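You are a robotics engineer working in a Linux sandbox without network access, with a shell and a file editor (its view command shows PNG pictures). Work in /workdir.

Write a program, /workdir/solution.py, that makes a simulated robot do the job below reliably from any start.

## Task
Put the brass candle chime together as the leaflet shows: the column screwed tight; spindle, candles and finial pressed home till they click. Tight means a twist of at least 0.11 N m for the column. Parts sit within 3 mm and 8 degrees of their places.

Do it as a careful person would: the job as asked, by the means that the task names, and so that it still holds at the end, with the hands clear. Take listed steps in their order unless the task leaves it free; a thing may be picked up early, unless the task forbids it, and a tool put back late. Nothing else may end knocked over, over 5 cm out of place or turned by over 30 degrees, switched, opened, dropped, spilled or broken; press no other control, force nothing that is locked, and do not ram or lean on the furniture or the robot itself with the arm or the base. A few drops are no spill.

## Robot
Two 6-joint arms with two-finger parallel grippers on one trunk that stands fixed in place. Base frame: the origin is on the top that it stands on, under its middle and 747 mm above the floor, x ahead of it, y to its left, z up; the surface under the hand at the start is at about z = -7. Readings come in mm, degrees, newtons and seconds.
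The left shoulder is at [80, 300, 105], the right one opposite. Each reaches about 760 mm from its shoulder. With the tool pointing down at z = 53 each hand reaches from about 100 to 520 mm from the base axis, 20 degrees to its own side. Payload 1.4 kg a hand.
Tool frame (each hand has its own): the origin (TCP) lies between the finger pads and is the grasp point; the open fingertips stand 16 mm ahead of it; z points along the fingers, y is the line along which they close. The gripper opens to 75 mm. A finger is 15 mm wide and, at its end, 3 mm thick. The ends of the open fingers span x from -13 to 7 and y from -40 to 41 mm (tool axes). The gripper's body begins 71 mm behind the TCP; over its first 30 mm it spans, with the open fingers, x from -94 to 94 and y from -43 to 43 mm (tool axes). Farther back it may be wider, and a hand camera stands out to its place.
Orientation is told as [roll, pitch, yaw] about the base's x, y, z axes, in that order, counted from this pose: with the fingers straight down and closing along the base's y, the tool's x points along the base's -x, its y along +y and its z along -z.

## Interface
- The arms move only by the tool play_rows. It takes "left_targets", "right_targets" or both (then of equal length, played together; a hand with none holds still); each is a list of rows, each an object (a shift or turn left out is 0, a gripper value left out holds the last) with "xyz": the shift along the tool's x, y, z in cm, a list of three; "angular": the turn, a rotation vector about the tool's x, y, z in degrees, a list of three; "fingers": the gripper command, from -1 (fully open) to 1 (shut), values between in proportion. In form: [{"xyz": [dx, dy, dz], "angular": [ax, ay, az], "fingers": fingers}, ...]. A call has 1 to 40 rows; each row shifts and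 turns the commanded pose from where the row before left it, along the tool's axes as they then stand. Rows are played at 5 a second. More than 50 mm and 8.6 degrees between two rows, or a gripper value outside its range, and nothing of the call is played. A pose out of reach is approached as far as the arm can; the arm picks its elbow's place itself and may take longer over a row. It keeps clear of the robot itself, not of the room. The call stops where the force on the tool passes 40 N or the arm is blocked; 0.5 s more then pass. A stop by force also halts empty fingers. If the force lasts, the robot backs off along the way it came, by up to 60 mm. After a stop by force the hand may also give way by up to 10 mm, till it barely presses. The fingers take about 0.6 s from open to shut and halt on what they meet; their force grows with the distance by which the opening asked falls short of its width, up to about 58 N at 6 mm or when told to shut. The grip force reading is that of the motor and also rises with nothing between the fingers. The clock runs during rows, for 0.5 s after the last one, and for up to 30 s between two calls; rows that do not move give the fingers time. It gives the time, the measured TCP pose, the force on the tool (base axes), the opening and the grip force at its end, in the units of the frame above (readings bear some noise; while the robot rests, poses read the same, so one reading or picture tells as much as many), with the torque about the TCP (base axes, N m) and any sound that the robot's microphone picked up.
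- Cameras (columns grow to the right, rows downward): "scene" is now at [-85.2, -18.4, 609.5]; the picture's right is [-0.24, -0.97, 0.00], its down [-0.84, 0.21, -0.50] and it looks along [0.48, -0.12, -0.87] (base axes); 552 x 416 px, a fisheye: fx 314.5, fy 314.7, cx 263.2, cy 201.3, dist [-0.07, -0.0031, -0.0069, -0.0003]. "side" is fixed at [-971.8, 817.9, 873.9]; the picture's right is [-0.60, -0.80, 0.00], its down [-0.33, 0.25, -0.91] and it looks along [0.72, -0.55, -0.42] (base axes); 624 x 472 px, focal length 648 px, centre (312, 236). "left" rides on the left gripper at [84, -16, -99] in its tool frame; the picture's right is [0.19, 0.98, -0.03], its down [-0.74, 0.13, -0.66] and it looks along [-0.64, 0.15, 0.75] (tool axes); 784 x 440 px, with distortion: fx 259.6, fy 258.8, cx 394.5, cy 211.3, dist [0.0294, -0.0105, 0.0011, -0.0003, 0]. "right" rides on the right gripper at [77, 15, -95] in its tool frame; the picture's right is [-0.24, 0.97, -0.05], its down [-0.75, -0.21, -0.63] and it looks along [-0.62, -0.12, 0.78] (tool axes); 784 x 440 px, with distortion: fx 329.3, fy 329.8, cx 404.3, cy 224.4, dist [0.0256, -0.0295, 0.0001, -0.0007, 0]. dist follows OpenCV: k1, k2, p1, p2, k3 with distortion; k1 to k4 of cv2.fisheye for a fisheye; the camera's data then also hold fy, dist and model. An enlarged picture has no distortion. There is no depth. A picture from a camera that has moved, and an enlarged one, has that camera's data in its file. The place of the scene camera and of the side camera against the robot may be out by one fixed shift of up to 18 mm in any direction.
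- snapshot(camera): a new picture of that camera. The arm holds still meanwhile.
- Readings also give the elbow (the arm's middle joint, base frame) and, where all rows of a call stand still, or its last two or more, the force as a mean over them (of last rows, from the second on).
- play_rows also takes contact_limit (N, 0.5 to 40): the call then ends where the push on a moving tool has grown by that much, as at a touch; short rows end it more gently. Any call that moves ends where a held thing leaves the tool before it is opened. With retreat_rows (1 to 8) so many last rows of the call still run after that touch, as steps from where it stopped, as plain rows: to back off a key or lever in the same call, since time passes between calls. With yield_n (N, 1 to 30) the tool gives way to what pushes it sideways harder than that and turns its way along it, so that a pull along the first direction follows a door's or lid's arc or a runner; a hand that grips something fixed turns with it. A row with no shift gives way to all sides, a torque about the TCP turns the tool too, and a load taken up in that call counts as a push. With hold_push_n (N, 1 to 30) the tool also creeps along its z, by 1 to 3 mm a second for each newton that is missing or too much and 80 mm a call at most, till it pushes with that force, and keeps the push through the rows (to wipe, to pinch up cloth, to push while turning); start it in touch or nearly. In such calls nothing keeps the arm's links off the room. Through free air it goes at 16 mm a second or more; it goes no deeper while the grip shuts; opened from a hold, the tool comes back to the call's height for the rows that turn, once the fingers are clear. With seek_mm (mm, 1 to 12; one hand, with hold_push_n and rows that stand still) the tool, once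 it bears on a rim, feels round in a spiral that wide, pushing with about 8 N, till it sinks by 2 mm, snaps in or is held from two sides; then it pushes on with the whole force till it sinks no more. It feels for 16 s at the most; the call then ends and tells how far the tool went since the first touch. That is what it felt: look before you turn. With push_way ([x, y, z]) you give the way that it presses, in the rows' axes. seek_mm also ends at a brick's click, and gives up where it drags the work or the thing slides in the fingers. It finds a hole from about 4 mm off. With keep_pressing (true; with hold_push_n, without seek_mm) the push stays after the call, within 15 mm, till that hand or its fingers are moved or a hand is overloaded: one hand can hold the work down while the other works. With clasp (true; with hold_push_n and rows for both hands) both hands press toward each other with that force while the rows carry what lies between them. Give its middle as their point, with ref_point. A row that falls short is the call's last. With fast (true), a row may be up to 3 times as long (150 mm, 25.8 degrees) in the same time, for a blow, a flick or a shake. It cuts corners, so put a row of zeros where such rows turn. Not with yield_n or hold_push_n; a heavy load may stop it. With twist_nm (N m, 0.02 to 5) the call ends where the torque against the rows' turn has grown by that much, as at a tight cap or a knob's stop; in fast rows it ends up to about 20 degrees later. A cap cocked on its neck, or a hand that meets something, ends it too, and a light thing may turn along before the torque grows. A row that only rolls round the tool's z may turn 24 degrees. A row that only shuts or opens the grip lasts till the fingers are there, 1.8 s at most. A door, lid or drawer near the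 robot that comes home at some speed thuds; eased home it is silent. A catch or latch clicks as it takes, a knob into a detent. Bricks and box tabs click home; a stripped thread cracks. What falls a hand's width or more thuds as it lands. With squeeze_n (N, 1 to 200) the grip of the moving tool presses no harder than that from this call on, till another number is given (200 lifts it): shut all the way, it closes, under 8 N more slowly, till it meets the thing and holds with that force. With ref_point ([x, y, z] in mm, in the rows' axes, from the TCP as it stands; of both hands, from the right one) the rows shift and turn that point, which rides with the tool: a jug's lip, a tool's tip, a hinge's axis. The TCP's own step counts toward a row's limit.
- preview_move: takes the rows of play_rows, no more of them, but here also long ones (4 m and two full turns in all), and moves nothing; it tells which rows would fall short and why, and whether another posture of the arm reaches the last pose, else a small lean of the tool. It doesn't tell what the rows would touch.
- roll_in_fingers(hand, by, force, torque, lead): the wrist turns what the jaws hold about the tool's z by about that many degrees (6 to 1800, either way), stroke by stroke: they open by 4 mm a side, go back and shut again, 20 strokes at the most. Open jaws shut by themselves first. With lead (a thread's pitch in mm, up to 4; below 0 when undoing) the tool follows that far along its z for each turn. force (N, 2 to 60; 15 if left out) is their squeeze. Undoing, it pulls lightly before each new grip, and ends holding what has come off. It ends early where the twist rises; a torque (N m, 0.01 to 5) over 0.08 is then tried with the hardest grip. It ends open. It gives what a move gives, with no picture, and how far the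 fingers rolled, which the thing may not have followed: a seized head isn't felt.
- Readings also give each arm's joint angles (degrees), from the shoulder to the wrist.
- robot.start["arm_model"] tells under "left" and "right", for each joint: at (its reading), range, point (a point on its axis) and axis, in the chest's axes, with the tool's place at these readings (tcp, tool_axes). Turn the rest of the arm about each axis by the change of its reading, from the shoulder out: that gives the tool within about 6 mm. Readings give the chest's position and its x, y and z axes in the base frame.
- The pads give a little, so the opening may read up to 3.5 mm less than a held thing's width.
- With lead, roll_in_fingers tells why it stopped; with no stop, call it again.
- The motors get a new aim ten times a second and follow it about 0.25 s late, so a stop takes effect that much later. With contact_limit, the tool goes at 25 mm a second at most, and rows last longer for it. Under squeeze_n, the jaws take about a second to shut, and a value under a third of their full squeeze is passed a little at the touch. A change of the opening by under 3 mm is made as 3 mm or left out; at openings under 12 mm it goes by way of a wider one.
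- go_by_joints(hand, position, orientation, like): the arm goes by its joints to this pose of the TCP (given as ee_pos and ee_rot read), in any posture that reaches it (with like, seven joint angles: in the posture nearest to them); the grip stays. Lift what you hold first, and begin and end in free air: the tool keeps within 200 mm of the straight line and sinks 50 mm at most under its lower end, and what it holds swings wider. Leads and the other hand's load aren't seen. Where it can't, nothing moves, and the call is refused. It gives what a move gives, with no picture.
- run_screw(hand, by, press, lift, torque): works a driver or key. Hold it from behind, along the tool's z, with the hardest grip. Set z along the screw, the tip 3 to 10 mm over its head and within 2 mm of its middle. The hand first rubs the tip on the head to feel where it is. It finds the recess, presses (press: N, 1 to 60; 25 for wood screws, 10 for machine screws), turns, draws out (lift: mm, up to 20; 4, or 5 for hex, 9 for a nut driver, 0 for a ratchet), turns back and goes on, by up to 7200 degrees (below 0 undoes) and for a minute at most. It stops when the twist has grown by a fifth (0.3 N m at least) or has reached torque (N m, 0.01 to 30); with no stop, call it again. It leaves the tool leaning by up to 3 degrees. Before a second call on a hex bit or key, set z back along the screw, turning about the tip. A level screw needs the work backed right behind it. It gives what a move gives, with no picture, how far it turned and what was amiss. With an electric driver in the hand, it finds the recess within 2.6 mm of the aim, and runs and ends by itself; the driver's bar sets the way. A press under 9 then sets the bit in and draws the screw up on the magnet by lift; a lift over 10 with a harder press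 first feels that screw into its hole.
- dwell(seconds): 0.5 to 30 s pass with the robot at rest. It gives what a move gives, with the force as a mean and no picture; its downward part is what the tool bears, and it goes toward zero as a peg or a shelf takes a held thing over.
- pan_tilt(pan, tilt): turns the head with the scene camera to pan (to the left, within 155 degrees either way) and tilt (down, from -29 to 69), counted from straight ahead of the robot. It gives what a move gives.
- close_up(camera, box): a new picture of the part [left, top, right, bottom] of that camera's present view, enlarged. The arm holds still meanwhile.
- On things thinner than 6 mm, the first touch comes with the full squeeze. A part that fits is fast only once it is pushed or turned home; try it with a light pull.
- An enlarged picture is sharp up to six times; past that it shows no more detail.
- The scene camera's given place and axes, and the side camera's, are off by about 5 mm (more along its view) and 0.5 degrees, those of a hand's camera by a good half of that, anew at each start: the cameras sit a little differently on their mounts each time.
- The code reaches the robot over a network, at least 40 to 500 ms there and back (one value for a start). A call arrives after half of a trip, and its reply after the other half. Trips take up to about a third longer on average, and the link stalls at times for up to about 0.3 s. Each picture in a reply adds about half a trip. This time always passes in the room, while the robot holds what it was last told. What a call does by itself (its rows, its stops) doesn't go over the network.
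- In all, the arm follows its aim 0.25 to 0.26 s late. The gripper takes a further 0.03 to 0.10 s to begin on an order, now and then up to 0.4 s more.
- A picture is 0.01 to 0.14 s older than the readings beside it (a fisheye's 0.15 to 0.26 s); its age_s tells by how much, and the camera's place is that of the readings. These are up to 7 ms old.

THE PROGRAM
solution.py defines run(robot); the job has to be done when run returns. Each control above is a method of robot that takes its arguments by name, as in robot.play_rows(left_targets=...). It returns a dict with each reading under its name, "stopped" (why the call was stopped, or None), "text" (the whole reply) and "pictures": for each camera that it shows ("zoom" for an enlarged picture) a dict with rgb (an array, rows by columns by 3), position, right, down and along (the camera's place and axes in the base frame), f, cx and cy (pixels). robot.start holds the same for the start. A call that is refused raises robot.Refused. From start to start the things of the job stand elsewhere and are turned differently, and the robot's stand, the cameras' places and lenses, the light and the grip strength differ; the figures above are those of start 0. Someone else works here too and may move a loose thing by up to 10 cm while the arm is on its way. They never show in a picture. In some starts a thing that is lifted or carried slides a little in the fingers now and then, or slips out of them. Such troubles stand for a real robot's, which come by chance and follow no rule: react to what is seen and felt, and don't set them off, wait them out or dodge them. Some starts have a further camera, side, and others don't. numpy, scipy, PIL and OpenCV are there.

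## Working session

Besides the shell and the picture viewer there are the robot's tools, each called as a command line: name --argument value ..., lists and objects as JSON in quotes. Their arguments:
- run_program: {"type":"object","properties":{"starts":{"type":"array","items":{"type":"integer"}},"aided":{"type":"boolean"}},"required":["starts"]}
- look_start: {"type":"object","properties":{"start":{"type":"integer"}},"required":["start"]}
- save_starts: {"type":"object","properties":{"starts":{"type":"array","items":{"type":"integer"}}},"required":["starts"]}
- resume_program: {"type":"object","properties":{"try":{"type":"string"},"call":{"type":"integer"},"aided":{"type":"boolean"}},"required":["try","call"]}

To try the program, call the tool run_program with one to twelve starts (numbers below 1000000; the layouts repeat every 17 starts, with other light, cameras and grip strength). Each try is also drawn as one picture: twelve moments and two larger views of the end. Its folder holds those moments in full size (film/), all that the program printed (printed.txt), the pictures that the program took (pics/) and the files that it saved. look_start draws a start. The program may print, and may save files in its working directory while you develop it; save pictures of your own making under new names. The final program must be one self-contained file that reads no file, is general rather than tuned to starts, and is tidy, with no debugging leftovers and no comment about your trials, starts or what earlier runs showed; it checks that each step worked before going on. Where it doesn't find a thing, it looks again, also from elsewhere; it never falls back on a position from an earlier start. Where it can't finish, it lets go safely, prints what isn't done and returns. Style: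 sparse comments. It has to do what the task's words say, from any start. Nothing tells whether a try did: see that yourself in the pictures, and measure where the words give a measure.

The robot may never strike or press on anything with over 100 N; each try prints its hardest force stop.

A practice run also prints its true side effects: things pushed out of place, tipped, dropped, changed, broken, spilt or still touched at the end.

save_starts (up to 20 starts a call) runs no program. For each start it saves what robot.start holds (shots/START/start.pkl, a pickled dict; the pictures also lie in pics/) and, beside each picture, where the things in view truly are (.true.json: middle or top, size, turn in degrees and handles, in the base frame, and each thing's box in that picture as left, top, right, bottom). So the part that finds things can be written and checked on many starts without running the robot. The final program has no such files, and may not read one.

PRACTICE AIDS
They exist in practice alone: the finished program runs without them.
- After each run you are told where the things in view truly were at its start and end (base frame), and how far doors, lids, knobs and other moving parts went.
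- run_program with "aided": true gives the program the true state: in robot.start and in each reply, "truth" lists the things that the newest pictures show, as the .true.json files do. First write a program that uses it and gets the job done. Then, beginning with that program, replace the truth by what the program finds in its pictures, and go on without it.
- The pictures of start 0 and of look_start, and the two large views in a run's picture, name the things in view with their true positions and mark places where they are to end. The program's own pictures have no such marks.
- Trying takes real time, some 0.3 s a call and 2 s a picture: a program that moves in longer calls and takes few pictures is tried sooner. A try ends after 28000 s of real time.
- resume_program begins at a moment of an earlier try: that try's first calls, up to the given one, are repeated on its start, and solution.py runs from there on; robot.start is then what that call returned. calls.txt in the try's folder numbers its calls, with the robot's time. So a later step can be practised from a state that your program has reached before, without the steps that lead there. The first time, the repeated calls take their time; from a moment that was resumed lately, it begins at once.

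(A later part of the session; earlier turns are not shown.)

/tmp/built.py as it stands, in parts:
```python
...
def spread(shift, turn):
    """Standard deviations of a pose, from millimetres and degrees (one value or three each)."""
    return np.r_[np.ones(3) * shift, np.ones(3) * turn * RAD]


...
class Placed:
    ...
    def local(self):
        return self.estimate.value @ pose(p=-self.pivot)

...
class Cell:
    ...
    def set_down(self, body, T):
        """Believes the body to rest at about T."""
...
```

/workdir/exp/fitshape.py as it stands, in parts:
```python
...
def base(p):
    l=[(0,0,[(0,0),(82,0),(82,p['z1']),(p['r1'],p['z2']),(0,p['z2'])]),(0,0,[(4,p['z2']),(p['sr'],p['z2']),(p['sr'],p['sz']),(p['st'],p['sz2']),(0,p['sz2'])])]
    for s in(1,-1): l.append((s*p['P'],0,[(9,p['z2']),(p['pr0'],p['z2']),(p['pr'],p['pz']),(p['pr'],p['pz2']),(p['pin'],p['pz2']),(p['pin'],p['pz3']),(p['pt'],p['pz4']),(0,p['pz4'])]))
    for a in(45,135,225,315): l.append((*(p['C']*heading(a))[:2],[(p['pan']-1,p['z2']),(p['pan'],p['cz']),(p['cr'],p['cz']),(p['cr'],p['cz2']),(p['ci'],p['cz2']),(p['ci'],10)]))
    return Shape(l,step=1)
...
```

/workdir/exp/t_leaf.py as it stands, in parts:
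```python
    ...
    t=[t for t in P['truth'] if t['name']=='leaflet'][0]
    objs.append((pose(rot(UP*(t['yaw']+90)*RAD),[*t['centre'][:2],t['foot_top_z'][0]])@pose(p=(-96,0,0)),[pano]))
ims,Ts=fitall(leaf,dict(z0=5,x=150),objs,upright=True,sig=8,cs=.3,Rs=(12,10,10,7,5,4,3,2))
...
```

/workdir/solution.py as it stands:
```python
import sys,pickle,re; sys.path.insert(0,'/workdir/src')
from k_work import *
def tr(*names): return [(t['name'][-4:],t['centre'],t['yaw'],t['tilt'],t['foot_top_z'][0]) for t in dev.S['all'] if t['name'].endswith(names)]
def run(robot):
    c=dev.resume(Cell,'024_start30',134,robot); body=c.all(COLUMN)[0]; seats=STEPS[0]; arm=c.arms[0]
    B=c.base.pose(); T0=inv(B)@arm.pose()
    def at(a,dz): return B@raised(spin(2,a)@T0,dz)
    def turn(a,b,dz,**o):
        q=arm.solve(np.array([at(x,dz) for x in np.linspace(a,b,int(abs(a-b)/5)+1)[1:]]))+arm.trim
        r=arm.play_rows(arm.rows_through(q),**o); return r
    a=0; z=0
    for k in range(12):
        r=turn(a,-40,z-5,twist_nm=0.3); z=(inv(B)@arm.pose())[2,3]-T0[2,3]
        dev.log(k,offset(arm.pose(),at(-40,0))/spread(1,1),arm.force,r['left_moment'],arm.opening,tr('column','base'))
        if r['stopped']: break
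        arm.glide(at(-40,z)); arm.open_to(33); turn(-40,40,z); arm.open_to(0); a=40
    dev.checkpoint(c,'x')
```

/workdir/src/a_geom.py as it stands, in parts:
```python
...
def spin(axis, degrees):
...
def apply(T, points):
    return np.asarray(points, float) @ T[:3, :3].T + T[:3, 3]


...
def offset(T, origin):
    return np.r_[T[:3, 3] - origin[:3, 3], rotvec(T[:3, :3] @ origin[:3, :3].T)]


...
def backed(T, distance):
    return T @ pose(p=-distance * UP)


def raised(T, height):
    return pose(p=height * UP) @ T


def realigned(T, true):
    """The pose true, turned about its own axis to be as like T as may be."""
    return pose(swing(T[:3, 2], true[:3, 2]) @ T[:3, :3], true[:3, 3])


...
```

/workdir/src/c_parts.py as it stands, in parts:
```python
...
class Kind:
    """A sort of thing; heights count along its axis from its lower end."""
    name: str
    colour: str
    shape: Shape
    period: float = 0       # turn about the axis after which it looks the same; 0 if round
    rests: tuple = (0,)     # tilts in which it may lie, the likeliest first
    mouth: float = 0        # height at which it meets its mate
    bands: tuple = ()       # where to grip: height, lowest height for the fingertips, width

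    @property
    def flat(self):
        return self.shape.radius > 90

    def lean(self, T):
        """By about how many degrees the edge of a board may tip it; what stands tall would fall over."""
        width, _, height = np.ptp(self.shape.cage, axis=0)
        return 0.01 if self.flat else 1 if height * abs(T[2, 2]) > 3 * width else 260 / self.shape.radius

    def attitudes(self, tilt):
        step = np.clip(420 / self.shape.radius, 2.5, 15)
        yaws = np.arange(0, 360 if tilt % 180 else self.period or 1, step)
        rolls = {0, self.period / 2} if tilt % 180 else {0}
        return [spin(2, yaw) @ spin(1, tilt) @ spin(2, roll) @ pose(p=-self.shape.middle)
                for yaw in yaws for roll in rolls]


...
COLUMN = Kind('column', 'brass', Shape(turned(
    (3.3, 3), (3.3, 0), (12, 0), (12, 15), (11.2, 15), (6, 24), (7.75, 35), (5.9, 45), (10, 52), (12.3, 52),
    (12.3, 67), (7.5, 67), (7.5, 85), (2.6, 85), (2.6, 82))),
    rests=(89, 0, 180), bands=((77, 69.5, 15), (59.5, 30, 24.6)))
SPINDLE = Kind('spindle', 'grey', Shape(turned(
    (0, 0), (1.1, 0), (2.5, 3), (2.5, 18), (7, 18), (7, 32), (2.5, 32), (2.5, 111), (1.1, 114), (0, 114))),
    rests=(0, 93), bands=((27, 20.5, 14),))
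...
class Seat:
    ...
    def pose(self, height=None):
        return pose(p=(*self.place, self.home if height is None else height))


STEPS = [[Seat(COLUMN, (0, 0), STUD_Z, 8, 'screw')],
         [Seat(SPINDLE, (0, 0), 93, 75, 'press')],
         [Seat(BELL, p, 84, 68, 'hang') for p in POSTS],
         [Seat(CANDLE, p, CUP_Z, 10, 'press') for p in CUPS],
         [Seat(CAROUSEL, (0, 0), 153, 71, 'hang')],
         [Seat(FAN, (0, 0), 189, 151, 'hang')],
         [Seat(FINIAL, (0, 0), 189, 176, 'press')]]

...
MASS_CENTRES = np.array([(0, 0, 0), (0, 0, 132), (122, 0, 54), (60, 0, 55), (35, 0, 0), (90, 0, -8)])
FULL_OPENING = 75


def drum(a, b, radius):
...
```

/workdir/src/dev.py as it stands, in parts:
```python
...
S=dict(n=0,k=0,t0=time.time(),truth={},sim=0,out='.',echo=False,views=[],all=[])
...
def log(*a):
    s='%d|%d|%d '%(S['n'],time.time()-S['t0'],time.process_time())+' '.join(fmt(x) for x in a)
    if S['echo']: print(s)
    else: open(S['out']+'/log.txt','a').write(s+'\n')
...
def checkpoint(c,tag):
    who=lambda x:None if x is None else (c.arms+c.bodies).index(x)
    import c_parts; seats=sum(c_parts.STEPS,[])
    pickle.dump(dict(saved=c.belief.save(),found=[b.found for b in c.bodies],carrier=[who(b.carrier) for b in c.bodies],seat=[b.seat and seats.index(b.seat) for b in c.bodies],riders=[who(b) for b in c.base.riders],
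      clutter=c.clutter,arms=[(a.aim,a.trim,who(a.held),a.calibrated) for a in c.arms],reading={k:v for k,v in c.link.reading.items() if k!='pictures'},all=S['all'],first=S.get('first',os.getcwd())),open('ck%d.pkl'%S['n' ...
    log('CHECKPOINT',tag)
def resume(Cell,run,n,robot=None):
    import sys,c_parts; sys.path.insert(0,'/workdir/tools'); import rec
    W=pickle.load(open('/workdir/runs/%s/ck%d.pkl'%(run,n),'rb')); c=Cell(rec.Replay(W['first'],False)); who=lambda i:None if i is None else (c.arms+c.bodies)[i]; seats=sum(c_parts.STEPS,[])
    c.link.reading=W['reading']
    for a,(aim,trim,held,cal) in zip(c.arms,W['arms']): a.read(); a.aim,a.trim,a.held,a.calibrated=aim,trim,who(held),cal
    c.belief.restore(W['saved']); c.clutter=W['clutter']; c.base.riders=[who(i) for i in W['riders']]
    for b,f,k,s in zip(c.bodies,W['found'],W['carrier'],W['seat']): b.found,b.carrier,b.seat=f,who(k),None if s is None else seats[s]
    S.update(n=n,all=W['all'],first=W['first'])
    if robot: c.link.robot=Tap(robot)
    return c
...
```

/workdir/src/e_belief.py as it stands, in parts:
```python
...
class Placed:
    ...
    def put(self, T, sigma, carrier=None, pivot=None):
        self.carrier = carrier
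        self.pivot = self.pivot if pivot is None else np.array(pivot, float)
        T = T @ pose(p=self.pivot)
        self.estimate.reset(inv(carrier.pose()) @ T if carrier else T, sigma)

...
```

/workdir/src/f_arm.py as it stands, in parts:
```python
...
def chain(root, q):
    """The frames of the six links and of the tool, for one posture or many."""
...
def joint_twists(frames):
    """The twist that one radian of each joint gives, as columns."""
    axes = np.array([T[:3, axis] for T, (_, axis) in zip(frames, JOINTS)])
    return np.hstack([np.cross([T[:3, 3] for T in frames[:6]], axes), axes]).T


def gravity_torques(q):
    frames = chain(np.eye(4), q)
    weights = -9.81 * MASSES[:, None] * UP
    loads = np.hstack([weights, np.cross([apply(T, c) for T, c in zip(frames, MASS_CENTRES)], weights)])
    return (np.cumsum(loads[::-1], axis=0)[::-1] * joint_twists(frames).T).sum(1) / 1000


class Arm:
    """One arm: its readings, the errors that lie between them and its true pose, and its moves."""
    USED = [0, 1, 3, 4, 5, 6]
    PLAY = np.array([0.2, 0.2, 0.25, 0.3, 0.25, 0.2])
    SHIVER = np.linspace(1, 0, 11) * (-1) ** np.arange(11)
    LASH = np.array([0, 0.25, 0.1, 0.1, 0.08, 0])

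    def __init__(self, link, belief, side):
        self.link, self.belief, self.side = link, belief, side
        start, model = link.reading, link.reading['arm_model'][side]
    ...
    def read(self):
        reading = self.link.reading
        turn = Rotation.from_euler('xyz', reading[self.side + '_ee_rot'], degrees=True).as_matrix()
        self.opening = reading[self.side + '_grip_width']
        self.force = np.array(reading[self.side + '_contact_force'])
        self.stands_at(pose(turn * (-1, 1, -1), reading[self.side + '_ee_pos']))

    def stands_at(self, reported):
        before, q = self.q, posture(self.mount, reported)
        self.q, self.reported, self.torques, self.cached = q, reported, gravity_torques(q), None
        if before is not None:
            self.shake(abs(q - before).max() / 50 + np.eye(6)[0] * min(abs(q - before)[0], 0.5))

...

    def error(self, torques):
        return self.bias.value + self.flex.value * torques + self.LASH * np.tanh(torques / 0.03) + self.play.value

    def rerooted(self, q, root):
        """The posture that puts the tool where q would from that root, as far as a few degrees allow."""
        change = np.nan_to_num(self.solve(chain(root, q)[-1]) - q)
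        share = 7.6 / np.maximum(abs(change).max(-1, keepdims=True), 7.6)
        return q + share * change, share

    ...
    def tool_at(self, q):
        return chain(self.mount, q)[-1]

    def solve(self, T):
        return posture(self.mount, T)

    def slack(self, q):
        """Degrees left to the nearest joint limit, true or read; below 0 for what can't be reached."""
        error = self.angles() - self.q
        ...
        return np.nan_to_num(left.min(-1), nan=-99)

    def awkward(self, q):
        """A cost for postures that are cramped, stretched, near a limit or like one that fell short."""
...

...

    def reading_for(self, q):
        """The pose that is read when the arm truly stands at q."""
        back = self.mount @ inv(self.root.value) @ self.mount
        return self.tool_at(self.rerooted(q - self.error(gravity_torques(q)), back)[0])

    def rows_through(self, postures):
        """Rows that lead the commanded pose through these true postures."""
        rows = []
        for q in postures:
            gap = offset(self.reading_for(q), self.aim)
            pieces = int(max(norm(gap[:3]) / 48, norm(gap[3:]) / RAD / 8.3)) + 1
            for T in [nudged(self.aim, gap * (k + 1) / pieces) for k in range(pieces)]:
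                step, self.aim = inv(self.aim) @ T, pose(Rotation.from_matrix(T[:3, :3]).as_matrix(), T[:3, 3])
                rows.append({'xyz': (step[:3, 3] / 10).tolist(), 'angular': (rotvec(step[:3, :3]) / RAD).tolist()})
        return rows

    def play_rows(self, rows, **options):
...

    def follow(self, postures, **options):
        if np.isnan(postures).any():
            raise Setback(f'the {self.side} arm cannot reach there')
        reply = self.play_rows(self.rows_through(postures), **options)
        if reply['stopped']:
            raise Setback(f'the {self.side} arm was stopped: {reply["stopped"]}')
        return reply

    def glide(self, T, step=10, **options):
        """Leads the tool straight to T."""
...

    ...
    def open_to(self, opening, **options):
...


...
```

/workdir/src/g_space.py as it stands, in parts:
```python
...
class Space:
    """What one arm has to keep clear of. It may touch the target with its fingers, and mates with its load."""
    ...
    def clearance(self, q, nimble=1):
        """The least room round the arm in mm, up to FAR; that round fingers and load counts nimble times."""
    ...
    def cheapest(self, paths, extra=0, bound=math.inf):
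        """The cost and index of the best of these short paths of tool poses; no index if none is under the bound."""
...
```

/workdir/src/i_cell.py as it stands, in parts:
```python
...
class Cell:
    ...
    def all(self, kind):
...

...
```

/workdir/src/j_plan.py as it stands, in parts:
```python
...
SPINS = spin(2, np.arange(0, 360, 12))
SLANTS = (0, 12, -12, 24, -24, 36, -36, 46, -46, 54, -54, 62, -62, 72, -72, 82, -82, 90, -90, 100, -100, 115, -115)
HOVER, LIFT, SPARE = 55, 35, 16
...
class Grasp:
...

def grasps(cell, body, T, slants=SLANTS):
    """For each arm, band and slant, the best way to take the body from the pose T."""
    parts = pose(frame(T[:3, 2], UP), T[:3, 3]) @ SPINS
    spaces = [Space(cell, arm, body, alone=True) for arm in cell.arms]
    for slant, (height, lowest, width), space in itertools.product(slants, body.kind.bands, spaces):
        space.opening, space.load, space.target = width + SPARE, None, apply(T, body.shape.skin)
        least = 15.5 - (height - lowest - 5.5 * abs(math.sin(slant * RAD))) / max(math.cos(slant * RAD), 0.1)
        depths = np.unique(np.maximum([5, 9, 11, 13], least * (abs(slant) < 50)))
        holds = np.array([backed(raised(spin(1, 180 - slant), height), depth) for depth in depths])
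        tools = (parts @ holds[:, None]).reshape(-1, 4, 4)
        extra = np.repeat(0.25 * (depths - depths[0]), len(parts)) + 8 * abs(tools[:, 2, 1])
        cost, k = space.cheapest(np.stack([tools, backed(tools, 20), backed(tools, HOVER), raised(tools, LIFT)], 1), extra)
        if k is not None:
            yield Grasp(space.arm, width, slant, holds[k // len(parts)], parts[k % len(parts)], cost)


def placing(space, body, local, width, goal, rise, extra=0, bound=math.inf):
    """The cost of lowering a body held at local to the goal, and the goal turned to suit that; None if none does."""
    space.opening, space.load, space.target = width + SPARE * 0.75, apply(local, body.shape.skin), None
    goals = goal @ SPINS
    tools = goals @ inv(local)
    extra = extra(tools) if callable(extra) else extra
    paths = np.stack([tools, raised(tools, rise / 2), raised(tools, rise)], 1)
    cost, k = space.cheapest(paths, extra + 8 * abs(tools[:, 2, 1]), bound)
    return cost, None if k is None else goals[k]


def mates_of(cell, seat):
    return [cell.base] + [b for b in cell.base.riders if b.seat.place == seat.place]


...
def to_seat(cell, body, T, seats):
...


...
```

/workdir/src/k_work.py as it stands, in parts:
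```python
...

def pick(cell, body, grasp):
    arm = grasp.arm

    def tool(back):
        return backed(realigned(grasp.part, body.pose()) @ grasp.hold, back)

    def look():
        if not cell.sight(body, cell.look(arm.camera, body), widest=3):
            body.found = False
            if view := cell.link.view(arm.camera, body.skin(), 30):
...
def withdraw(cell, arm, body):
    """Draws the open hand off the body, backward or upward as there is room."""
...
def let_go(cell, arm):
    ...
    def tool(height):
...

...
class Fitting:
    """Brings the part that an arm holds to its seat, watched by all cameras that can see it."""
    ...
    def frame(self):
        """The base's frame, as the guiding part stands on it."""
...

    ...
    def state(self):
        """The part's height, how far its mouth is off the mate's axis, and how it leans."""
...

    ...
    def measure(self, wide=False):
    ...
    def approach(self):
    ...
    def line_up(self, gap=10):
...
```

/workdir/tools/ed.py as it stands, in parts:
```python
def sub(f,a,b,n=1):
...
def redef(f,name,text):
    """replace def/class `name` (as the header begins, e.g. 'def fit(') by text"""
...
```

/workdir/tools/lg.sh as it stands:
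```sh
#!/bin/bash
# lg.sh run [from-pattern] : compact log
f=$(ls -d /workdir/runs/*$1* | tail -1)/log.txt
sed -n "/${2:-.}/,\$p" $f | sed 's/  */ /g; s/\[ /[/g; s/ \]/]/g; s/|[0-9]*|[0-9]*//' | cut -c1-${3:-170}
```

resume_program --try "024_start30" --call 134 --aided true

```text
start 30: the program crashed; ended at 294 s after 4 calls; force stops 0; side effects: none; picture: runs/025_start30/film.png
truly, at the start (base frame, mm): chime base middle [365.0, -6.0, 46.0], turned -30.0 degrees; boat carousel middle [238.0, -296.0, 44.0], turned 51.0 degrees; fan wheel middle [359.0, -323.0, 16.0], turned -30.0 degrees; bell middle [191.0, 245.0, 11.0], turned 80.0 degrees; bell middle [463.0, 133.0, 19.0], turned -131.0 degrees; column middle [143.0, -151.0, 8.0], turned 6.0 degrees; spindle middle [413.0, -196.0, 61.0], turned -92.0 degrees; finial middle [326.0, -420.0, 6.0], turned -103.0 degrees; chime candle middle [339.0, 277.0, 46.0], turned -128.0 degrees; chime candle middle [417.0, 256.0, 46.0], turned 29.0 degrees; chime candle middle [322.0, 168.0, 46.0], turned -174.0 degrees; chime candle middle [388.0, 147.0, 46.0], turned 23.0 degrees; brass parts board middle [335.0, -273.0, 8.0], turned -92.0 degrees; candle board middle [402.0, 190.0, 8.0], turned -108.0 degrees; yellow napkin middle [459.0, 615.0, 11.0], its own corners [[353.0, 680.0, 0.0], [373.0, 588.0, -4.0], [497.0, 510.0, -1.0], [500.0, 666.0, 0.0]], 33% lying open; leaflet middle [617.0, -22.0, 128.0], turned -97.0 degrees
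truly, at the end (base frame, mm): chime base middle [366.0, -6.0, 46.0], turned -30.0 degrees; boat carousel middle [238.0, -296.0, 44.0], turned 51.0 degrees; fan wheel middle [359.0, -323.0, 16.0], turned -30.0 degrees; bell middle [191.0, 245.0, 11.0], turned 80.0 degrees; bell middle [463.0, 133.0, 19.0], turned -131.0 degrees; column middle [366.0, -6.0, 54.0], turned -5.0 degrees; spindle middle [413.0, -196.0, 61.0], turned -92.0 degrees; finial middle [326.0, -420.0, 6.0], turned -103.0 degrees; chime candle middle [339.0, 277.0, 46.0], turned -128.0 degrees; chime candle middle [417.0, 256.0, 46.0], turned 29.0 degrees; chime candle middle [322.0, 168.0, 46.0], turned -174.0 degrees; chime candle middle [388.0, 147.0, 46.0], turned 23.0 degrees; candle board middle [402.0, 190.0, 8.0], turned -108.0 degrees; leaflet middle [617.0, -22.0, 128.0], turned -97.0 degrees; brass parts board middle [335.0, -273.0, 8.0], turned -92.0 degrees
Traceback (most recent call last):
  File "solution.py", line 16, in run
    arm.glide(at(-40,z)); arm.open_to(33); turn(-40,40,z); arm.open_to(0); a=40
                                           ~~~~^^^^^^^^^^
  File "solution.py", line 10, in turn
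    r=arm.play_rows(arm.rows_through(q),**o); return r
  File "/workdir/src/f_arm.py", line 191, in play_rows
    raise Setback(f'the {self.side} arm fell short')
f_arm.Setback: the left arm fell short
```

```bash
cd /workdir && tools/lg.sh 025 . 300 | sed 's/\.00//g'
```

```text
135 0 [-1.66 -0.53 -0.01 -0.57 -0.06 0.34] [0.4 0.9 1.] [0.23 0.22 0.06] 24.10 [[base [366 -6 46] -30 0 -4] [lumn [366 -6 54] -5 0 12]]
138 >> play_rows None [left hand out of reach, approached as far as the arm can: row 13 (row 13: joint 6 at its end (1 is at the shoulder); short by 3.0 mm and 6.0 degrees)]
```

```bash
cd /workdir && sed -i 's/turn(-40,40,z); arm.open_to(0); a=40/turn(-40,10,z); arm.open_to(0); a=10/; s/-40/-50/g; s/z-5,twist/z-9,twist/' solution.py
```

```text
(no output)
```

resume_program --try "024_start30" --call 134 --aided true

```text
start 30: the program crashed; ended at 370 s after 42 calls; force stops 0; side effects: chimes column is still touched; picture: runs/026_start30/film.png
truly, at the start (base frame, mm): chime base middle [365.0, -6.0, 46.0], turned -30.0 degrees; boat carousel middle [238.0, -296.0, 44.0], turned 51.0 degrees; fan wheel middle [359.0, -323.0, 16.0], turned -30.0 degrees; bell middle [191.0, 245.0, 11.0], turned 80.0 degrees; bell middle [463.0, 133.0, 19.0], turned -131.0 degrees; column middle [143.0, -151.0, 8.0], turned 6.0 degrees; spindle middle [413.0, -196.0, 61.0], turned -92.0 degrees; finial middle [326.0, -420.0, 6.0], turned -103.0 degrees; chime candle middle [339.0, 277.0, 46.0], turned -128.0 degrees; chime candle middle [417.0, 256.0, 46.0], turned 29.0 degrees; chime candle middle [322.0, 168.0, 46.0], turned -174.0 degrees; chime candle middle [388.0, 147.0, 46.0], turned 23.0 degrees; brass parts board middle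 [335.0, -273.0, 8.0], turned -92.0 degrees; candle board middle [402.0, 190.0, 8.0], turned -108.0 degrees; yellow napkin middle [459.0, 615.0, 11.0], its own corners [[353.0, 680.0, 0.0], [373.0, 588.0, -4.0], [497.0, 510.0, -1.0], [500.0, 666.0, 0.0]], 33% lying open; leaflet middle [617.0, -22.0, 128.0], turned -97.0 degrees
truly, at the end (base frame, mm): chime base middle [366.0, -7.0, 46.0], turned -31.0 degrees; boat carousel middle [238.0, -296.0, 44.0], turned 51.0 degrees; fan wheel middle [359.0, -323.0, 16.0], turned -30.0 degrees; bell middle [191.0, 245.0, 11.0], turned 80.0 degrees; bell middle [463.0, 133.0, 19.0], turned -131.0 degrees; column middle [366.0, -7.0, 53.0], turned -110.0 degrees; spindle middle [413.0, -196.0, 61.0], turned -92.0 degrees; finial middle [326.0, -420.0, 6.0], turned -103.0 degrees; chime candle middle [339.0, 277.0, 46.0], turned -128.0 degrees; chime candle middle [417.0, 256.0, 46.0], turned 29.0 degrees; chime candle middle [322.0, 168.0, 46.0], turned -174.0 degrees; chime candle middle [388.0, 147.0, 46.0], turned 23.0 degrees; candle board middle [402.0, 190.0, 8.0], turned -108.0 degrees; leaflet middle [617.0, -22.0, 128.0], turned -97.0 degrees; brass parts board middle [335.0, -273.0, 8.0], turned -92.0 degrees
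Traceback (most recent call last):
  File "solution.py", line 16, in run
    arm.glide(at(-50,z)); arm.open_to(33); turn(-50,10,z); arm.open_to(0); a=10
    ~~~~~~~~~^^^^^^^^^^^
  File "/workdir/src/f_arm.py", line 204, in glide
    return self.follow(self.solve(np.array([*line(self.pose(), T, step), T])) + self.trim, **options)
           ~~~~~~~~~~~^^^^^^^^^^^^^^^^^^^^^^^^^^^^^^^^^^^^^^^^^^^^^^^^^^^^^^^^^^^^^^^^^^^^^^^^^^^^^^^
  File "/workdir/src/f_arm.py", line 197, in follow
    reply = self.play_rows(self.rows_through(postures), **options)
  File "/workdir/src/f_arm.py", line 191, in play_rows
    raise Setback(f'the {self.side} arm fell short')
f_arm.Setback: the left arm fell short
```

```bash
cd /workdir && tools/lg.sh 026 . 300 | sed 's/\.00//g'
```

```text
135 0 [-2.12 -0.36 -0.41 -0.56 0.1 0.04] [-2. 2.2 -0.8] [-0.04 -0.08 0.03] 24.10 [[base [366 -6 46] -30 0 -4] [lumn [366 -6 54] -15 0 12]]
140 1 [-2.27 -0.57 3.22 -1.21 -0.19 0.52] [-1.4 2.2 0.6] [0.18 0.16 0.02] 24.10 [[base [366 -6 46] -30 0 -4] [lumn [366 -6 54] -73 0 12]]
145 2 [-1.6 -0.63 6.9 -1.06 -0.47 0.62] [-0.1 0.4 2.8] [0.32 0.18 0.07] 24.10 [[base [366 -7 46] -30 0 -4] [lumn [366 -6 54] -133 0 11]]
150 3 [-1.21 -0.08 11.22 -1.28 -0.4 0.32] [-3.4 2.4 0.1] [0.02 0.02 0.06] 23.90 [[base [366 -7 46] -30 0 -4] [lumn [366 -7 54] 167 0 11]]
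155 4 [-0.82 -0.33 15.21 -1.2 -0.28 0.22] [-4.1 3.2 0.4] [-0.16 -0.06 0] 23.90 [[base [366 -7 46] -30 0 -4] [lumn [366 -7 54] 108 0 11]]
160 5 [-0.64 -0.46 18.41 -1.18 -0.99 0.6] [-2.5 0. 1.7] [0.58 0.04 0.05] 14.40 [[base [366 -7 46] -31 0 -4] [lumn [366 -7 53] 46 0 11]]
165 6 [-0.14 -0.4 22.11 -1.2 -0.89 0.71] [-0.9 -0.2 1.7] [0.50 0.21 -0.01] 13.70 [[base [366 -7 46] -31 0 -4] [lumn [366 -7 53] -11 0 11]]
170 7 [-0.24 -0.33 25.13 -1.41 -0.83 0.8] [-1.5 2. 0.5] [0.32 0.07 -0.01] 13.50 [[base [366 -7 46] -31 0 -4] [lumn [366 -7 53] -57 0 11]]
175 8 [0.92 0.21 30.85 -1.77 -1.18 0.29] [-2.1 3.5 0.7] [0.01 -0.01 0.01] 13.90 [[base [366 -7 46] -31 0 -4] [lumn [366 -7 53] -111 0 11]]
176 >> play_rows None [left hand out of reach, approached as far as the arm can: row 1 (row 1: joint 4 at its end (1 is at the shoulder); short by 6.0 mm and 0.0 degrees)]
```

```bash
cd /workdir && python3 - <<'EOF'
import sys; sys.path.insert(0,'tools')
from ed import *
sub('j_plan.py','''def grasps(cell''','''def holds_for(band, slant):
    """The tool's poses in the part's frame, from the deepest grip to the shallowest."""
    height, lowest, _ = band
    least = 15.5 - (height - lowest - 5.5 * abs(math.sin(slant * RAD))) / max(math.cos(slant * RAD), 0.1)
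    depths = np.unique(np.maximum([5, 9, 11, 13], least * (abs(slant) < 50)))
    return np.array([backed(raised(spin(1, 180 - slant), height), depth) for depth in depths])


def grasps(cell''')
redef('j_plan.py','def grasps(','''
def grasps(cell, body, T, slants=SLANTS):
    """For each arm, band and slant, the best way to take the body from the pose T."""
    parts = pose(frame(T[:3, 2], UP), T[:3, 3]) @ SPINS
    spaces = [Space(cell, arm, body, alone=True) for arm in cell.arms]
    for slant, band, space in itertools.product(slants, body.kind.bands, spaces):
        space.opening, space.load, space.target = band[2] + SPARE, None, apply(T, body.shape.skin)
        holds = holds_for(band, slant)
        tools = (parts @ holds[:, None]).reshape(-1, 4, 4)
        paths = np.stack([tools, backed(tools, 20), backed(tools, HOVER), raised(tools, LIFT)], 1)
        cost, k = space.cheapest(paths, np.repeat(0.7 * np.arange(len(holds)), len(parts)) + 8 * abs(tools[:, 2, 1]))
        if k is not None:
            yield Grasp(space.arm, band[2], slant, holds[k // len(parts)], parts[k % len(parts)], cost)


def turning_grasp(cell, body, drop):
    """The grasp from which a hand can go farthest clockwise round the standing body, and how far that is."""
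    parts, found = (body.pose() @ SPINS)[::-1], []
    spaces = [Space(cell, arm, body, alone=True) for arm in cell.arms]
    for slant, band, space in itertools.product((0, 6, -6, 14, -14, 24, -24), body.kind.bands, spaces):
        space.opening, hold = band[2] + SPARE, holds_for(band, slant)[0]
        q = space.arm.solve(np.stack([raised(parts @ hold, h) for h in (-drop, 2)], 1))
        fine = [space.arm.slack(pair).min() > 3 and space.clearance(pair[0], 2) > 12 for pair in q]
        for k, part in enumerate(parts):
            count = (fine[k:] + fine[:k] + [False]).index(False)
            if count > 2 and space.arm.slack(space.arm.solve(backed(part @ hold, 24))) > 1:
                cost = abs(slant) + 15 * space.arm.awkward(np.roll(q, -k, 0)[:count]).max() - 12 * count
                found.append((Grasp(space.arm, band[2], slant, hold, part, cost), 12 * (count - 1)))
    return min(found, key=lambda pair: pair[0].cost, default=(None, 0))
''')
EOF
cat > /tmp/a.py <<'EOF'
import sys,time; sys.path[:0]=['/workdir/src','/workdir/tools']
from k_work import *
dev.S['out']='/tmp'
c=dev.resume(Cell,'024_start30',134); arm=c.arms[0]; body=arm.held; arm.held=None
body.put(body.pose(),spread(1,1),c.base)
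for b in c.bodies:
    if b not in(c.base,body,c.bodies[1]): b.found=False
for p in [(365,-6),(361,-18),(346,13),(372,-75),(312,-86),(267,-133),(226,-95),(410,-234),(420,0)]:
  for yaw in (0,60,120):
    c.set_down(c.base,pose(p=(*p,0))@spin(2,yaw)); t=time.time()
    g,s=turning_grasp(c,body,8); print(p,yaw,g and (g.arm.side,g.width,g.slant,s),round(time.time()-t,1),end=' | ')
  print()
EOF
python3 /tmp/a.py
```

```text
(365, -6) 0 ('right', 24.6, 14, 192) 0.2 | (365, -6) 60 ('right', 24.6, 14, 192) 0.2 | (365, -6) 120 ('right', 24.6, 14, 192) 0.2 | 
(361, -18) 0 ('right', 24.6, 14, 192) 0.2 | (361, -18) 60 ('right', 24.6, 14, 204) 0.2 | (361, -18) 120 ('right', 24.6, 14, 204) 0.2 | 
(346, 13) 0 ('left', 24.6, 14, 216) 0.2 | (346, 13) 60 ('left', 24.6, 14, 216) 0.2 | (346, 13) 120 ('left', 24.6, 14, 216) 0.2 | 
(372, -75) 0 ('right', 24.6, 14, 216) 0.1 | (372, -75) 60 ('right', 24.6, 14, 216) 0.1 | (372, -75) 120 ('right', 24.6, 14, 216) 0.1 | 
(312, -86) 0 ('right', 24.6, 14, 204) 0.2 | (312, -86) 60 ('right', 24.6, 14, 204) 0.2 | (312, -86) 120 ('right', 24.6, 14, 204) 0.2 | 
(267, -133) 0 ('right', 24.6, 14, 204) 0.2 | (267, -133) 60 ('right', 24.6, 14, 204) 0.2 | (267, -133) 120 ('right', 24.6, 14, 204) 0.2 | 
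(226, -95) 0 ('right', 24.6, 14, 204) 0.2 | (226, -95) 60 ('right', 24.6, 14, 204) 0.2 | (226, -95) 120 ('right', 24.6, 14, 204) 0.2 | 
(410, -234) 0 ('right', 24.6, 14, 216) 0.1 | (410, -234) 60 ('right', 24.6, 14, 216) 0.1 | (410, -234) 120 ('right', 24.6, 14, 216) 0.1 | 
(420, 0) 0 ('left', 24.6, 24, 96) 0.1 | (420, 0) 60 ('left', 24.6, 24, 96) 0.1 | (420, 0) 120 ('left', 24.6, 24, 96) 0.1 | 
```

```bash
cd /workdir && python3 - <<'EOF'
import sys; sys.path.insert(0,'tools')
from ed import *
sub('k_work.py','def pick(cell, body, grasp):\n','def reach_for(cell, body, grasp):\n    """Brings the open fingers round the body."""\n')
sub('k_work.py','''    arm.open_to(0)
    dev.log('closed\'''','''

def pick(cell, body, grasp):
    arm = grasp.arm
    reach_for(cell, body, grasp)
    arm.open_to(0)
    dev.log('closed\'''')
sub('j_plan.py',"backed(part @ hold, 24))) > 1","backed(part @ hold, HOVER))) > 1")
EOF
python3 /tmp/a.py | cut -c1-50
cat > solution.py <<'EOF'
import sys,pickle,re; sys.path.insert(0,'/workdir/src')
from k_work import *
def tr(*names): return [(t['name'][-4:],t['centre'],t['yaw'],t['tilt'],t['foot_top_z'][0]) for t in dev.S['all'] if t['name'].endswith(names)]
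def run(robot):
    c=dev.resume(Cell,'024_start30',134,robot); body=c.all(COLUMN)[0]; seats=STEPS[0]; arm=c.arms[0]
    arm.glide(arm.pose()); let_go(c,arm); body.put(c.base.pose()@seats[0].pose(15.5),spread(.1,.1),c.base); body.seat=seats[0]; c.base.riders.append(body)
    g,sweep=turning_grasp(c,body,8); dev.log(g.arm.side,g.slant,sweep); arm=g.arm
    reach_for(c,body,g); dev.checkpoint(c,'round')
    def at(a,dz): return realigned(g.part,c.base.pose()@seats[0].pose(15.5+dz))@spin(2,-a)@g.hold
    def turn(a,b,dz,**o):
        q=arm.solve(np.array([at(x,dz) for x in np.linspace(a,b,int(abs(a-b)/8)+2)[1:]]))+arm.trim
        r=arm.play_rows(arm.rows_through(q),**o); return r
    z=0
    for k in range(22):
        arm.open_to(0)
        r=turn(0,sweep,z-4,twist_nm=0.25); z=dev.S['all'][[t['name'] for t in dev.S['all']].index('column')]['centre'][2]-54
        dev.log(k,offset(arm.pose(),at(sweep,0))/spread(1,1),arm.force,r[arm.side+'_moment'],arm.opening,tr('column','base'))
        dev.checkpoint(c,'x')
        if r['stopped']: break
        arm.open_to(42); turn(sweep,0,z)
EOF
```

```text
(365, -6) 0 ('right', 24.6, 14, 168) 0.2 | (365, -
(361, -18) 0 ('right', 24.6, 14, 168) 0.2 | (361, 
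(346, 13) 0 ('left', 24.6, 14, 192) 0.2 | (346, 13
(372, -75) 0 ('right', 24.6, 14, 192) 0.1 | (372, 
(312, -86) 0 ('right', 24.6, 14, 204) 0.2 | (312, 
(267, -133) 0 ('right', 24.6, 14, 204) 0.2 | (267,
(226, -95) 0 ('right', 24.6, 14, 204) 0.2 | (226, 
(410, -234) 0 ('right', 24.6, 14, 204) 0.1 | (410,
(420, 0) 0 ('left', 24.6, 24, 96) 0.1 | (420, 0) 6
```

resume_program --try "024_start30" --call 134 --aided true

```text
start 30: the program ran to its end; ended at 425 s after 49 calls; force stops 0; side effects: chimes column is still touched; picture: runs/027_start30/film.png
truly, at the start (base frame, mm): chime base middle [365.0, -6.0, 46.0], turned -30.0 degrees; boat carousel middle [238.0, -296.0, 44.0], turned 51.0 degrees; fan wheel middle [359.0, -323.0, 16.0], turned -30.0 degrees; bell middle [191.0, 245.0, 11.0], turned 80.0 degrees; bell middle [463.0, 133.0, 19.0], turned -131.0 degrees; column middle [143.0, -151.0, 8.0], turned 6.0 degrees; spindle middle [413.0, -196.0, 61.0], turned -92.0 degrees; finial middle [326.0, -420.0, 6.0], turned -103.0 degrees; chime candle middle [339.0, 277.0, 46.0], turned -128.0 degrees; chime candle middle [417.0, 256.0, 46.0], turned 29.0 degrees; chime candle middle [322.0, 168.0, 46.0], turned -174.0 degrees; chime candle middle [388.0, 147.0, 46.0], turned 23.0 degrees; brass parts board middle [335.0, -273.0, 8.0], turned -92.0 degrees; candle board middle [402.0, 190.0, 8.0], turned -108.0 degrees; yellow napkin middle [459.0, 615.0, 11.0], its own corners [[353.0, 680.0, 0.0], [373.0, 588.0, -4.0], [497.0, 510.0, -1.0], [500.0, 666.0, 0.0]], 33% lying open; leaflet middle [617.0, -22.0, 128.0], turned -97.0 degrees
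truly, at the end (base frame, mm): chime base middle [366.0, -6.0, 46.0], turned -30.0 degrees; boat carousel middle [238.0, -296.0, 44.0], turned 51.0 degrees; fan wheel middle [359.0, -323.0, 16.0], turned -30.0 degrees; bell middle [191.0, 245.0, 11.0], turned 80.0 degrees; bell middle [463.0, 133.0, 19.0], turned -131.0 degrees; column middle [366.0, -6.0, 50.0], turned 35.0 degrees; spindle middle [413.0, -196.0, 61.0], turned -92.0 degrees; finial middle [326.0, -420.0, 6.0], turned -103.0 degrees; chime candle middle [339.0, 277.0, 46.0], turned -128.0 degrees; chime candle middle [417.0, 256.0, 46.0], turned 29.0 degrees; chime candle middle [322.0, 168.0, 46.0], turned -174.0 degrees; chime candle middle [388.0, 147.0, 46.0], turned 23.0 degrees; candle board middle [402.0, 190.0, 8.0], turned -108.0 degrees; leaflet middle [617.0, -22.0, 128.0], turned -97.0 degrees; brass parts board middle [335.0, -273.0, 8.0], turned -92.0 degrees; yellow napkin middle [459.0, 615.0, 11.0], its own corners [[353.0, 680.0, 0.0], [373.0, 588.0, -4.0], [497.0, 510.0, -1.0], [500.0, 666.0, 0.0]], 33% lying open
```

```bash
cd /workdir && tools/lg.sh 027 "grasp miss" 300 | sed 's/\.00//g' | grep -v "CHECKPOINT x"
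```

```text
147 grasp miss [-2.34 0.85 1.9]
149 sight #6 r/colu:0.87(260) [-0.3 0.3 0.] [1.1 1.1 0.8] 0 1
149 grasp miss [0.08 -0.52 0.05]
149 CHECKPOINT round
151 0 [-1.1 -0.26 -1.12 -0.33 -0.78 0.78] [-0.2 -1.6 0.7] [-0.20 0.17 0.08] 24.10 [[base [365 -6 46] -30 0 -4] [lumn [365 -7 54] -133 0 11]]
155 1 [0.06 -1.05 1.03 0.22 -0.9 0.5] [0.4 1.5 0.9] [-0.45 0.46 0.03] 24.10 [[base [365 -6 46] -30 0 -4] [lumn [365 -7 54] 61 0 11]]
159 2 [-1.16 -0.03 1. 0.17 -0.81 0.47] [-2.1 -1.8 -0.3] [-0.15 0.08 0.05] 24.10 [[base [365 -6 46] -30 0 -4] [lumn [365 -7 53] -106 0 11]]
163 3 [-0.65 -0.25 0.31 0.13 -0.95 0.69] [0.5 0.1 0.] [-0.38 0.38 0.08] 24.10 [[base [366 -6 46] -30 0 -4] [lumn [365 -7 53] 87 0 10]]
167 4 [-0.55 -0.43 -0.19 0.09 -0.86 0.27] [-1.6 -1.1 1.2] [-0.21 0.04 0.03] 24.10 [[base [366 -6 46] -30 0 -4] [lumn [366 -7 52] -80 0 10]]
171 5 [-0.12 -1.08 -1.38 0.16 -0.81 0.57] [0.4 0.7 -0.4] [-0.38 0.40 0.03] 24.10 [[base [366 -6 46] -30 0 -4] [lumn [365 -7 52] 114 0 9]]
175 6 [0.28 -0.86 -0.39 0.24 -0.54 0.33] [1. 2.9 0.7] [-0.25 -0.02 0.03] 24.10 [[base [366 -6 46] -30 0 -4] [lumn [366 -7 51] -53 0 9]]
179 7 [0.18 -0.98 -1.97 0.13 -0.95 0.49] [1.1 1. -0.6] [-0.39 0.48 0.06] 24.10 [[base [366 -6 46] -30 0 -4] [lumn [366 -6 51] 140 0 8]]
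183 >> play_rows stopped in row 15 (right hand): the torque grew by the amount asked; the commanded pose is now the measured one [stopped in row 15 (right hand): the torque grew by the amount asked; the commanded pose is now the measured one]
183 8 [0.1 -1.86 -1.05 -0.14 -0.91 61.53] [0.1 1.5 2.5] [0.02 0.05 -0.08] 24.10 [[base [366 -6 46] -30 0 -4] [lumn [366 -6 50] 35 0 8]]
```

```bash
cd /workdir && tail -8 runs/027_start30/calls.txt | tr '\n' ';'; cat > solution.py <<'EOF'
import sys,pickle,re; sys.path.insert(0,'/workdir/src')
from k_work import *
def tr(*names): return [(t['name'][-4:],t['centre'],t['yaw'],t['tilt'],t['foot_top_z'][0]) for t in dev.S['all'] if t['name'].endswith(names)]
def run(robot):
    c=dev.resume(Cell,'027_start30',183,robot); body=c.all(COLUMN)[0]; seats=STEPS[0]; arm=c.arms[1]
    B=c.base.pose(); T0=inv(B)@arm.pose()
    for a in (1,2,3,4,5,6,8,10,13,16,20):
        r=arm.follow(arm.solve(np.array([B@spin(2,-a)@T0]*3)))
        dev.log(a,offset(arm.pose(),B@T0)/spread(1,1),arm.force,r[arm.side+'_moment'],tr('column','base'))
EOF
```

```text
176 400.9 s play_rows;177 406.1 s play_rows;178 407.4 s play_rows;179 412.5 s play_rows;180 413.8 s play_rows;181 419.0 s play_rows;182 420.3 s play_rows;183 424.6 s play_rows;
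```

resume_program --try "027_start30" --call 183 --aided true

```text
start 30: the program ran to its end; ended at 439 s after 11 calls; force stops 0; side effects: chimes column is still touched; picture: runs/028_start30/film.png
truly, at the start (base frame, mm): chime base middle [365.0, -6.0, 46.0], turned -30.0 degrees; boat carousel middle [238.0, -296.0, 44.0], turned 51.0 degrees; fan wheel middle [359.0, -323.0, 16.0], turned -30.0 degrees; bell middle [191.0, 245.0, 11.0], turned 80.0 degrees; bell middle [463.0, 133.0, 19.0], turned -131.0 degrees; column middle [143.0, -151.0, 8.0], turned 6.0 degrees; spindle middle [413.0, -196.0, 61.0], turned -92.0 degrees; finial middle [326.0, -420.0, 6.0], turned -103.0 degrees; chime candle middle [339.0, 277.0, 46.0], turned -128.0 degrees; chime candle middle [417.0, 256.0, 46.0], turned 29.0 degrees; chime candle middle [322.0, 168.0, 46.0], turned -174.0 degrees; chime candle middle [388.0, 147.0, 46.0], turned 23.0 degrees; brass parts board middle [335.0, -273.0, 8.0], turned -92.0 degrees; candle board middle [402.0, 190.0, 8.0], turned -108.0 degrees; yellow napkin middle [459.0, 615.0, 11.0], its own corners [[353.0, 680.0, 0.0], [373.0, 588.0, -4.0], [497.0, 510.0, -1.0], [500.0, 666.0, 0.0]], 33% lying open; leaflet middle [617.0, -22.0, 128.0], turned -97.0 degrees
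truly, at the end (base frame, mm): chime base middle [366.0, -6.0, 46.0], turned -30.0 degrees; boat carousel middle [238.0, -296.0, 44.0], turned 51.0 degrees; fan wheel middle [359.0, -323.0, 16.0], turned -30.0 degrees; bell middle [191.0, 245.0, 11.0], turned 80.0 degrees; bell middle [463.0, 133.0, 19.0], turned -131.0 degrees; column middle [366.0, -6.0, 50.0], turned 34.0 degrees; spindle middle [413.0, -196.0, 61.0], turned -92.0 degrees; finial middle [326.0, -420.0, 6.0], turned -103.0 degrees; chime candle middle [339.0, 277.0, 46.0], turned -128.0 degrees; chime candle middle [417.0, 256.0, 46.0], turned 29.0 degrees; chime candle middle [322.0, 168.0, 46.0], turned -174.0 degrees; chime candle middle [388.0, 147.0, 46.0], turned 23.0 degrees; candle board middle [402.0, 190.0, 8.0], turned -108.0 degrees; leaflet middle [617.0, -22.0, 128.0], turned -97.0 degrees; brass parts board middle [335.0, -273.0, 8.0], turned -92.0 degrees; yellow napkin middle [459.0, 615.0, 11.0], its own corners [[353.0, 680.0, 0.0], [373.0, 588.0, -4.0], [497.0, 510.0, -1.0], [500.0, 666.0, 0.0]], 33% lying open
```

```bash
cd /workdir && tools/lg.sh 028 . 300 | sed 's/\.00//g' | grep -v "CHECKPOINT x"
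```

```text
184 1 [-0.01 0. 0.1 0.01 0. -0.2] [0.3 0.2 0.3] [-0.04 0.01 0.18] [[base [366 -6 46] -30 0 -4] [lumn [366 -6 50] 35 0 8]]
185 2 [-0.13 0.1 0.1 0.02 0. -0.4] [1.5 0.2 1.2] [-0.07 0.02 0.20] [[base [366 -6 46] -30 0 -4] [lumn [366 -6 50] 35 0 8]]
186 3 [0.25 -0.2 0. 0.03 0. -0.8] [-1. -0.3 0.6] [-0.05 0 0.34] [[base [366 -6 46] -30 0 -4] [lumn [366 -6 50] 34 0 8]]
187 4 [0.01 0.01 0.01 -0.04 -0.09 -1.22] [-0.8 0.3 1.1] [-0.08 -0.02 0.31] [[base [366 -6 46] -30 0 -4] [lumn [366 -6 50] 34 0 8]]
188 5 [0.06 0.01 0.02 -0.01 -0.19 -1.92] [1.2 -1.1 2.2] [0 -0.02 0.38] [[base [366 -6 46] -30 0 -4] [lumn [366 -6 50] 34 0 8]]
189 6 [-0.01 0.02 0.03 -0.07 -0.28 -2.95] [0.8 -1.5 2.2] [0 -0.04 0.36] [[base [366 -6 46] -30 0 -4] [lumn [366 -6 50] 34 0 8]]
190 8 [0.07 0.02 0.03 -0. -0.37 -4.65] [-0.7 -1.4 2.4] [-0.02 -0.03 0.43] [[base [366 -6 46] -30 0 -4] [lumn [366 -6 50] 34 0 8]]
191 10 [0.11 -0.15 -0.27 -0.1 -0.44 -7.29] [-0.4 -2.2 0.1] [0.16 -0.06 0.33] [[base [366 -6 46] -30 0 -4] [lumn [366 -6 50] 34 0 8]]
192 13 [-0.09 -0.22 -0.19 0.02 -0.31 -10.48] [-1. -0.2 -0.5] [-0.03 -0.03 0.33] [[base [366 -6 46] -30 0 -4] [lumn [366 -6 50] 34 0 8]]
193 16 [-0.53 0.04 -0.29 0.14 -0.48 -14.08] [0.9 1.1 1.2] [-0.13 0.02 0.26] [[base [366 -6 46] -30 0 -4] [lumn [366 -6 50] 34 0 8]]
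194 20 [-0.45 -0.08 -0.23 -0.01 -0.31 -17.75] [0.2 1.3 0.5] [0 0.02 0.30] [[base [366 -6 46] -30 0 -4] [lumn [366 -6 50] 34 0 8]]
```

```bash
cd /workdir
python3 - <<'EOF'
import sys; sys.path.insert(0,'tools')
from ed import *
sub('c_parts.py',"STUD_Z, 8, 'screw'","STUD_Z, 12, 'screw'")
sub('c_parts.py',"93, 75, 'press'","97, 79, 'press'")
sub('c_parts.py',"153, 71,","157, 75,")
sub('c_parts.py',"189, 151,","193, 155,")
sub('c_parts.py',"189, 176,","193, 180,")
sub('c_parts.py',"""lowest height for the fingertips, width
""","""lowest height for the fingertips, width
    weight: float = 0.2     # newtons
""")
sub('c_parts.py',"(59.5, 30, 24.6)))","(59.5, 30, 24.6)), weight=2.1)")
sub('c_parts.py',"FULL_OPENING = 75\n","STIFFNESS = np.array([80, 80, 80, 10, 10, 10]) * RAD     # N m for each degree that a joint lags\nFULL_OPENING = 75\n")
sub('f_arm.py','''class Arm:
''','''def torques_from(q, force, point):
    """The joint torques from a force at a point of the tool frame."""
    frames = chain(np.eye(4), q)
    return np.r_[force, np.cross(apply(frames[-1], point), force)] @ joint_twists(frames) / 1000


class Arm:
''')
sub('f_arm.py',"q, reported, gravity_torques(q), None","q, reported, gravity_torques(q) + self.burden(q), None")
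sub('f_arm.py','''    def error(self, torques):''','''    def burden(self, q, push=0):
        """The joint torques from the load's weight and from pushing down with so many newtons."""
        if not self.held:
            return torques_from(q, push * UP, FINGERTIP)
        return torques_from(q, (push - self.held.kind.weight) * UP, apply(self.held.local(), self.held.shape.middle))

    def error(self, torques):''')
sub('c_parts.py',"FULL_OPENING = 75\n","FULL_OPENING = 75\nFINGERTIP = np.array([0, 0, 15.5])\n")
redef('f_arm.py','def reading_for(','''
    def command_for(self, q, push):
        """The pose to command so that the arm truly stands at q and pushes down with that force."""
        back, burden = self.mount @ inv(self.root.value) @ self.mount, self.burden(q, push)
        return self.tool_at(self.rerooted(q - self.error(gravity_torques(q) + burden), back)[0] - burden / STIFFNESS)
''')
sub('f_arm.py','def rows_through(self, postures):','def rows_through(self, postures, push=0):')
sub('f_arm.py','''        for q in postures:
            gap = offset(self.reading_for(q), self.aim)''','''        for q, force in zip(postures, np.ones(len(postures)) * push):
            gap = offset(self.command_for(q, force), self.aim)''')
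sub('f_arm.py','def follow(self, postures, **options):','def follow(self, postures, push=0, **options):')
sub('f_arm.py','self.rows_through(postures), **options','self.rows_through(postures, push), **options')
sub('f_arm.py',"""        self.force = np.array(reading[self.side + '_contact_force'])
""","""        self.force, self.moment = (np.array(reading[self.side + name]) for name in ('_contact_force', '_moment'))
""")
EOF
cat > solution.py <<'EOF'
import sys,pickle,re; sys.path.insert(0,'/workdir/src')
from k_work import *
def tr(*names): return [(t['name'][-4:],t['centre'],t['yaw'],t['tilt'],t['foot_top_z'][0]) for t in dev.S['all'] if t['name'].endswith(names)]
def run(robot):
    c=dev.resume(Cell,'027_start30',183,robot); body=c.all(COLUMN)[0]; seats=STEPS[0]; arm=c.arms[1]
    body.put(c.base.pose()@seats[0].pose(),spread(.2,.2),c.base)
    arm.open_to(42); withdraw(c,arm,body)
    body=c.all(SPINDLE)[0]; seats=STEPS[1]
    cost,g,k=to_seat(c,body,body.pose(),seats); dev.log(g.arm.side,g.slant,g.width); arm=g.arm
    pick(c,body,g); dev.checkpoint(c,'picked')
    f=Fitting(c,g.arm,seats[0]); f.approach(); f.line_up(7); dev.checkpoint(c,'lined')
    for h in (92,85,79,74):
        arm.glide(f.tool(h),3); dev.log(h,f.state(),arm.force,tr('spindle'))
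    f.measure(); dev.checkpoint(c,'in')
EOF
```

```text
(no output)
```

resume_program --try "027_start30" --call 183 --aided true

```text
start 30: the program ran to its end; ended at 478 s after 36 calls; force stops 0; side effects: chimes spindle is still touched; picture: runs/029_start30/film.png
truly, at the start (base frame, mm): chime base middle [365.0, -6.0, 46.0], turned -30.0 degrees; boat carousel middle [238.0, -296.0, 44.0], turned 51.0 degrees; fan wheel middle [359.0, -323.0, 16.0], turned -30.0 degrees; bell middle [191.0, 245.0, 11.0], turned 80.0 degrees; bell middle [463.0, 133.0, 19.0], turned -131.0 degrees; column middle [143.0, -151.0, 8.0], turned 6.0 degrees; spindle middle [413.0, -196.0, 61.0], turned -92.0 degrees; finial middle [326.0, -420.0, 6.0], turned -103.0 degrees; chime candle middle [339.0, 277.0, 46.0], turned -128.0 degrees; chime candle middle [417.0, 256.0, 46.0], turned 29.0 degrees; chime candle middle [322.0, 168.0, 46.0], turned -174.0 degrees; chime candle middle [388.0, 147.0, 46.0], turned 23.0 degrees; brass parts board middle [335.0, -273.0, 8.0], turned -92.0 degrees; candle board middle [402.0, 190.0, 8.0], turned -108.0 degrees; yellow napkin middle [459.0, 615.0, 11.0], its own corners [[353.0, 680.0, 0.0], [373.0, 588.0, -4.0], [497.0, 510.0, -1.0], [500.0, 666.0, 0.0]], 33% lying open; leaflet middle [617.0, -22.0, 128.0], turned -97.0 degrees
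truly, at the end (base frame, mm): chime base middle [366.0, -6.0, 46.0], turned -30.0 degrees; boat carousel middle [238.0, -296.0, 44.0], turned 51.0 degrees; fan wheel middle [359.0, -323.0, 16.0], turned -30.0 degrees; bell middle [191.0, 245.0, 11.0], turned 80.0 degrees; bell middle [463.0, 133.0, 19.0], turned -131.0 degrees; column middle [366.0, -6.0, 50.0], turned 35.0 degrees; spindle middle [365.0, -6.0, 133.0], turned 27.0 degrees; finial middle [327.0, -420.0, 6.0], turned -101.0 degrees; chime candle middle [339.0, 277.0, 46.0], turned -128.0 degrees; chime candle middle [417.0, 256.0, 46.0], turned 29.0 degrees; chime candle middle [322.0, 168.0, 46.0], turned -174.0 degrees; chime candle middle [388.0, 147.0, 46.0], turned 23.0 degrees; candle board middle [402.0, 190.0, 8.0], turned -108.0 degrees; leaflet middle [617.0, -22.0, 128.0], turned -97.0 degrees; brass parts board middle [335.0, -273.0, 8.0], turned -92.0 degrees
```

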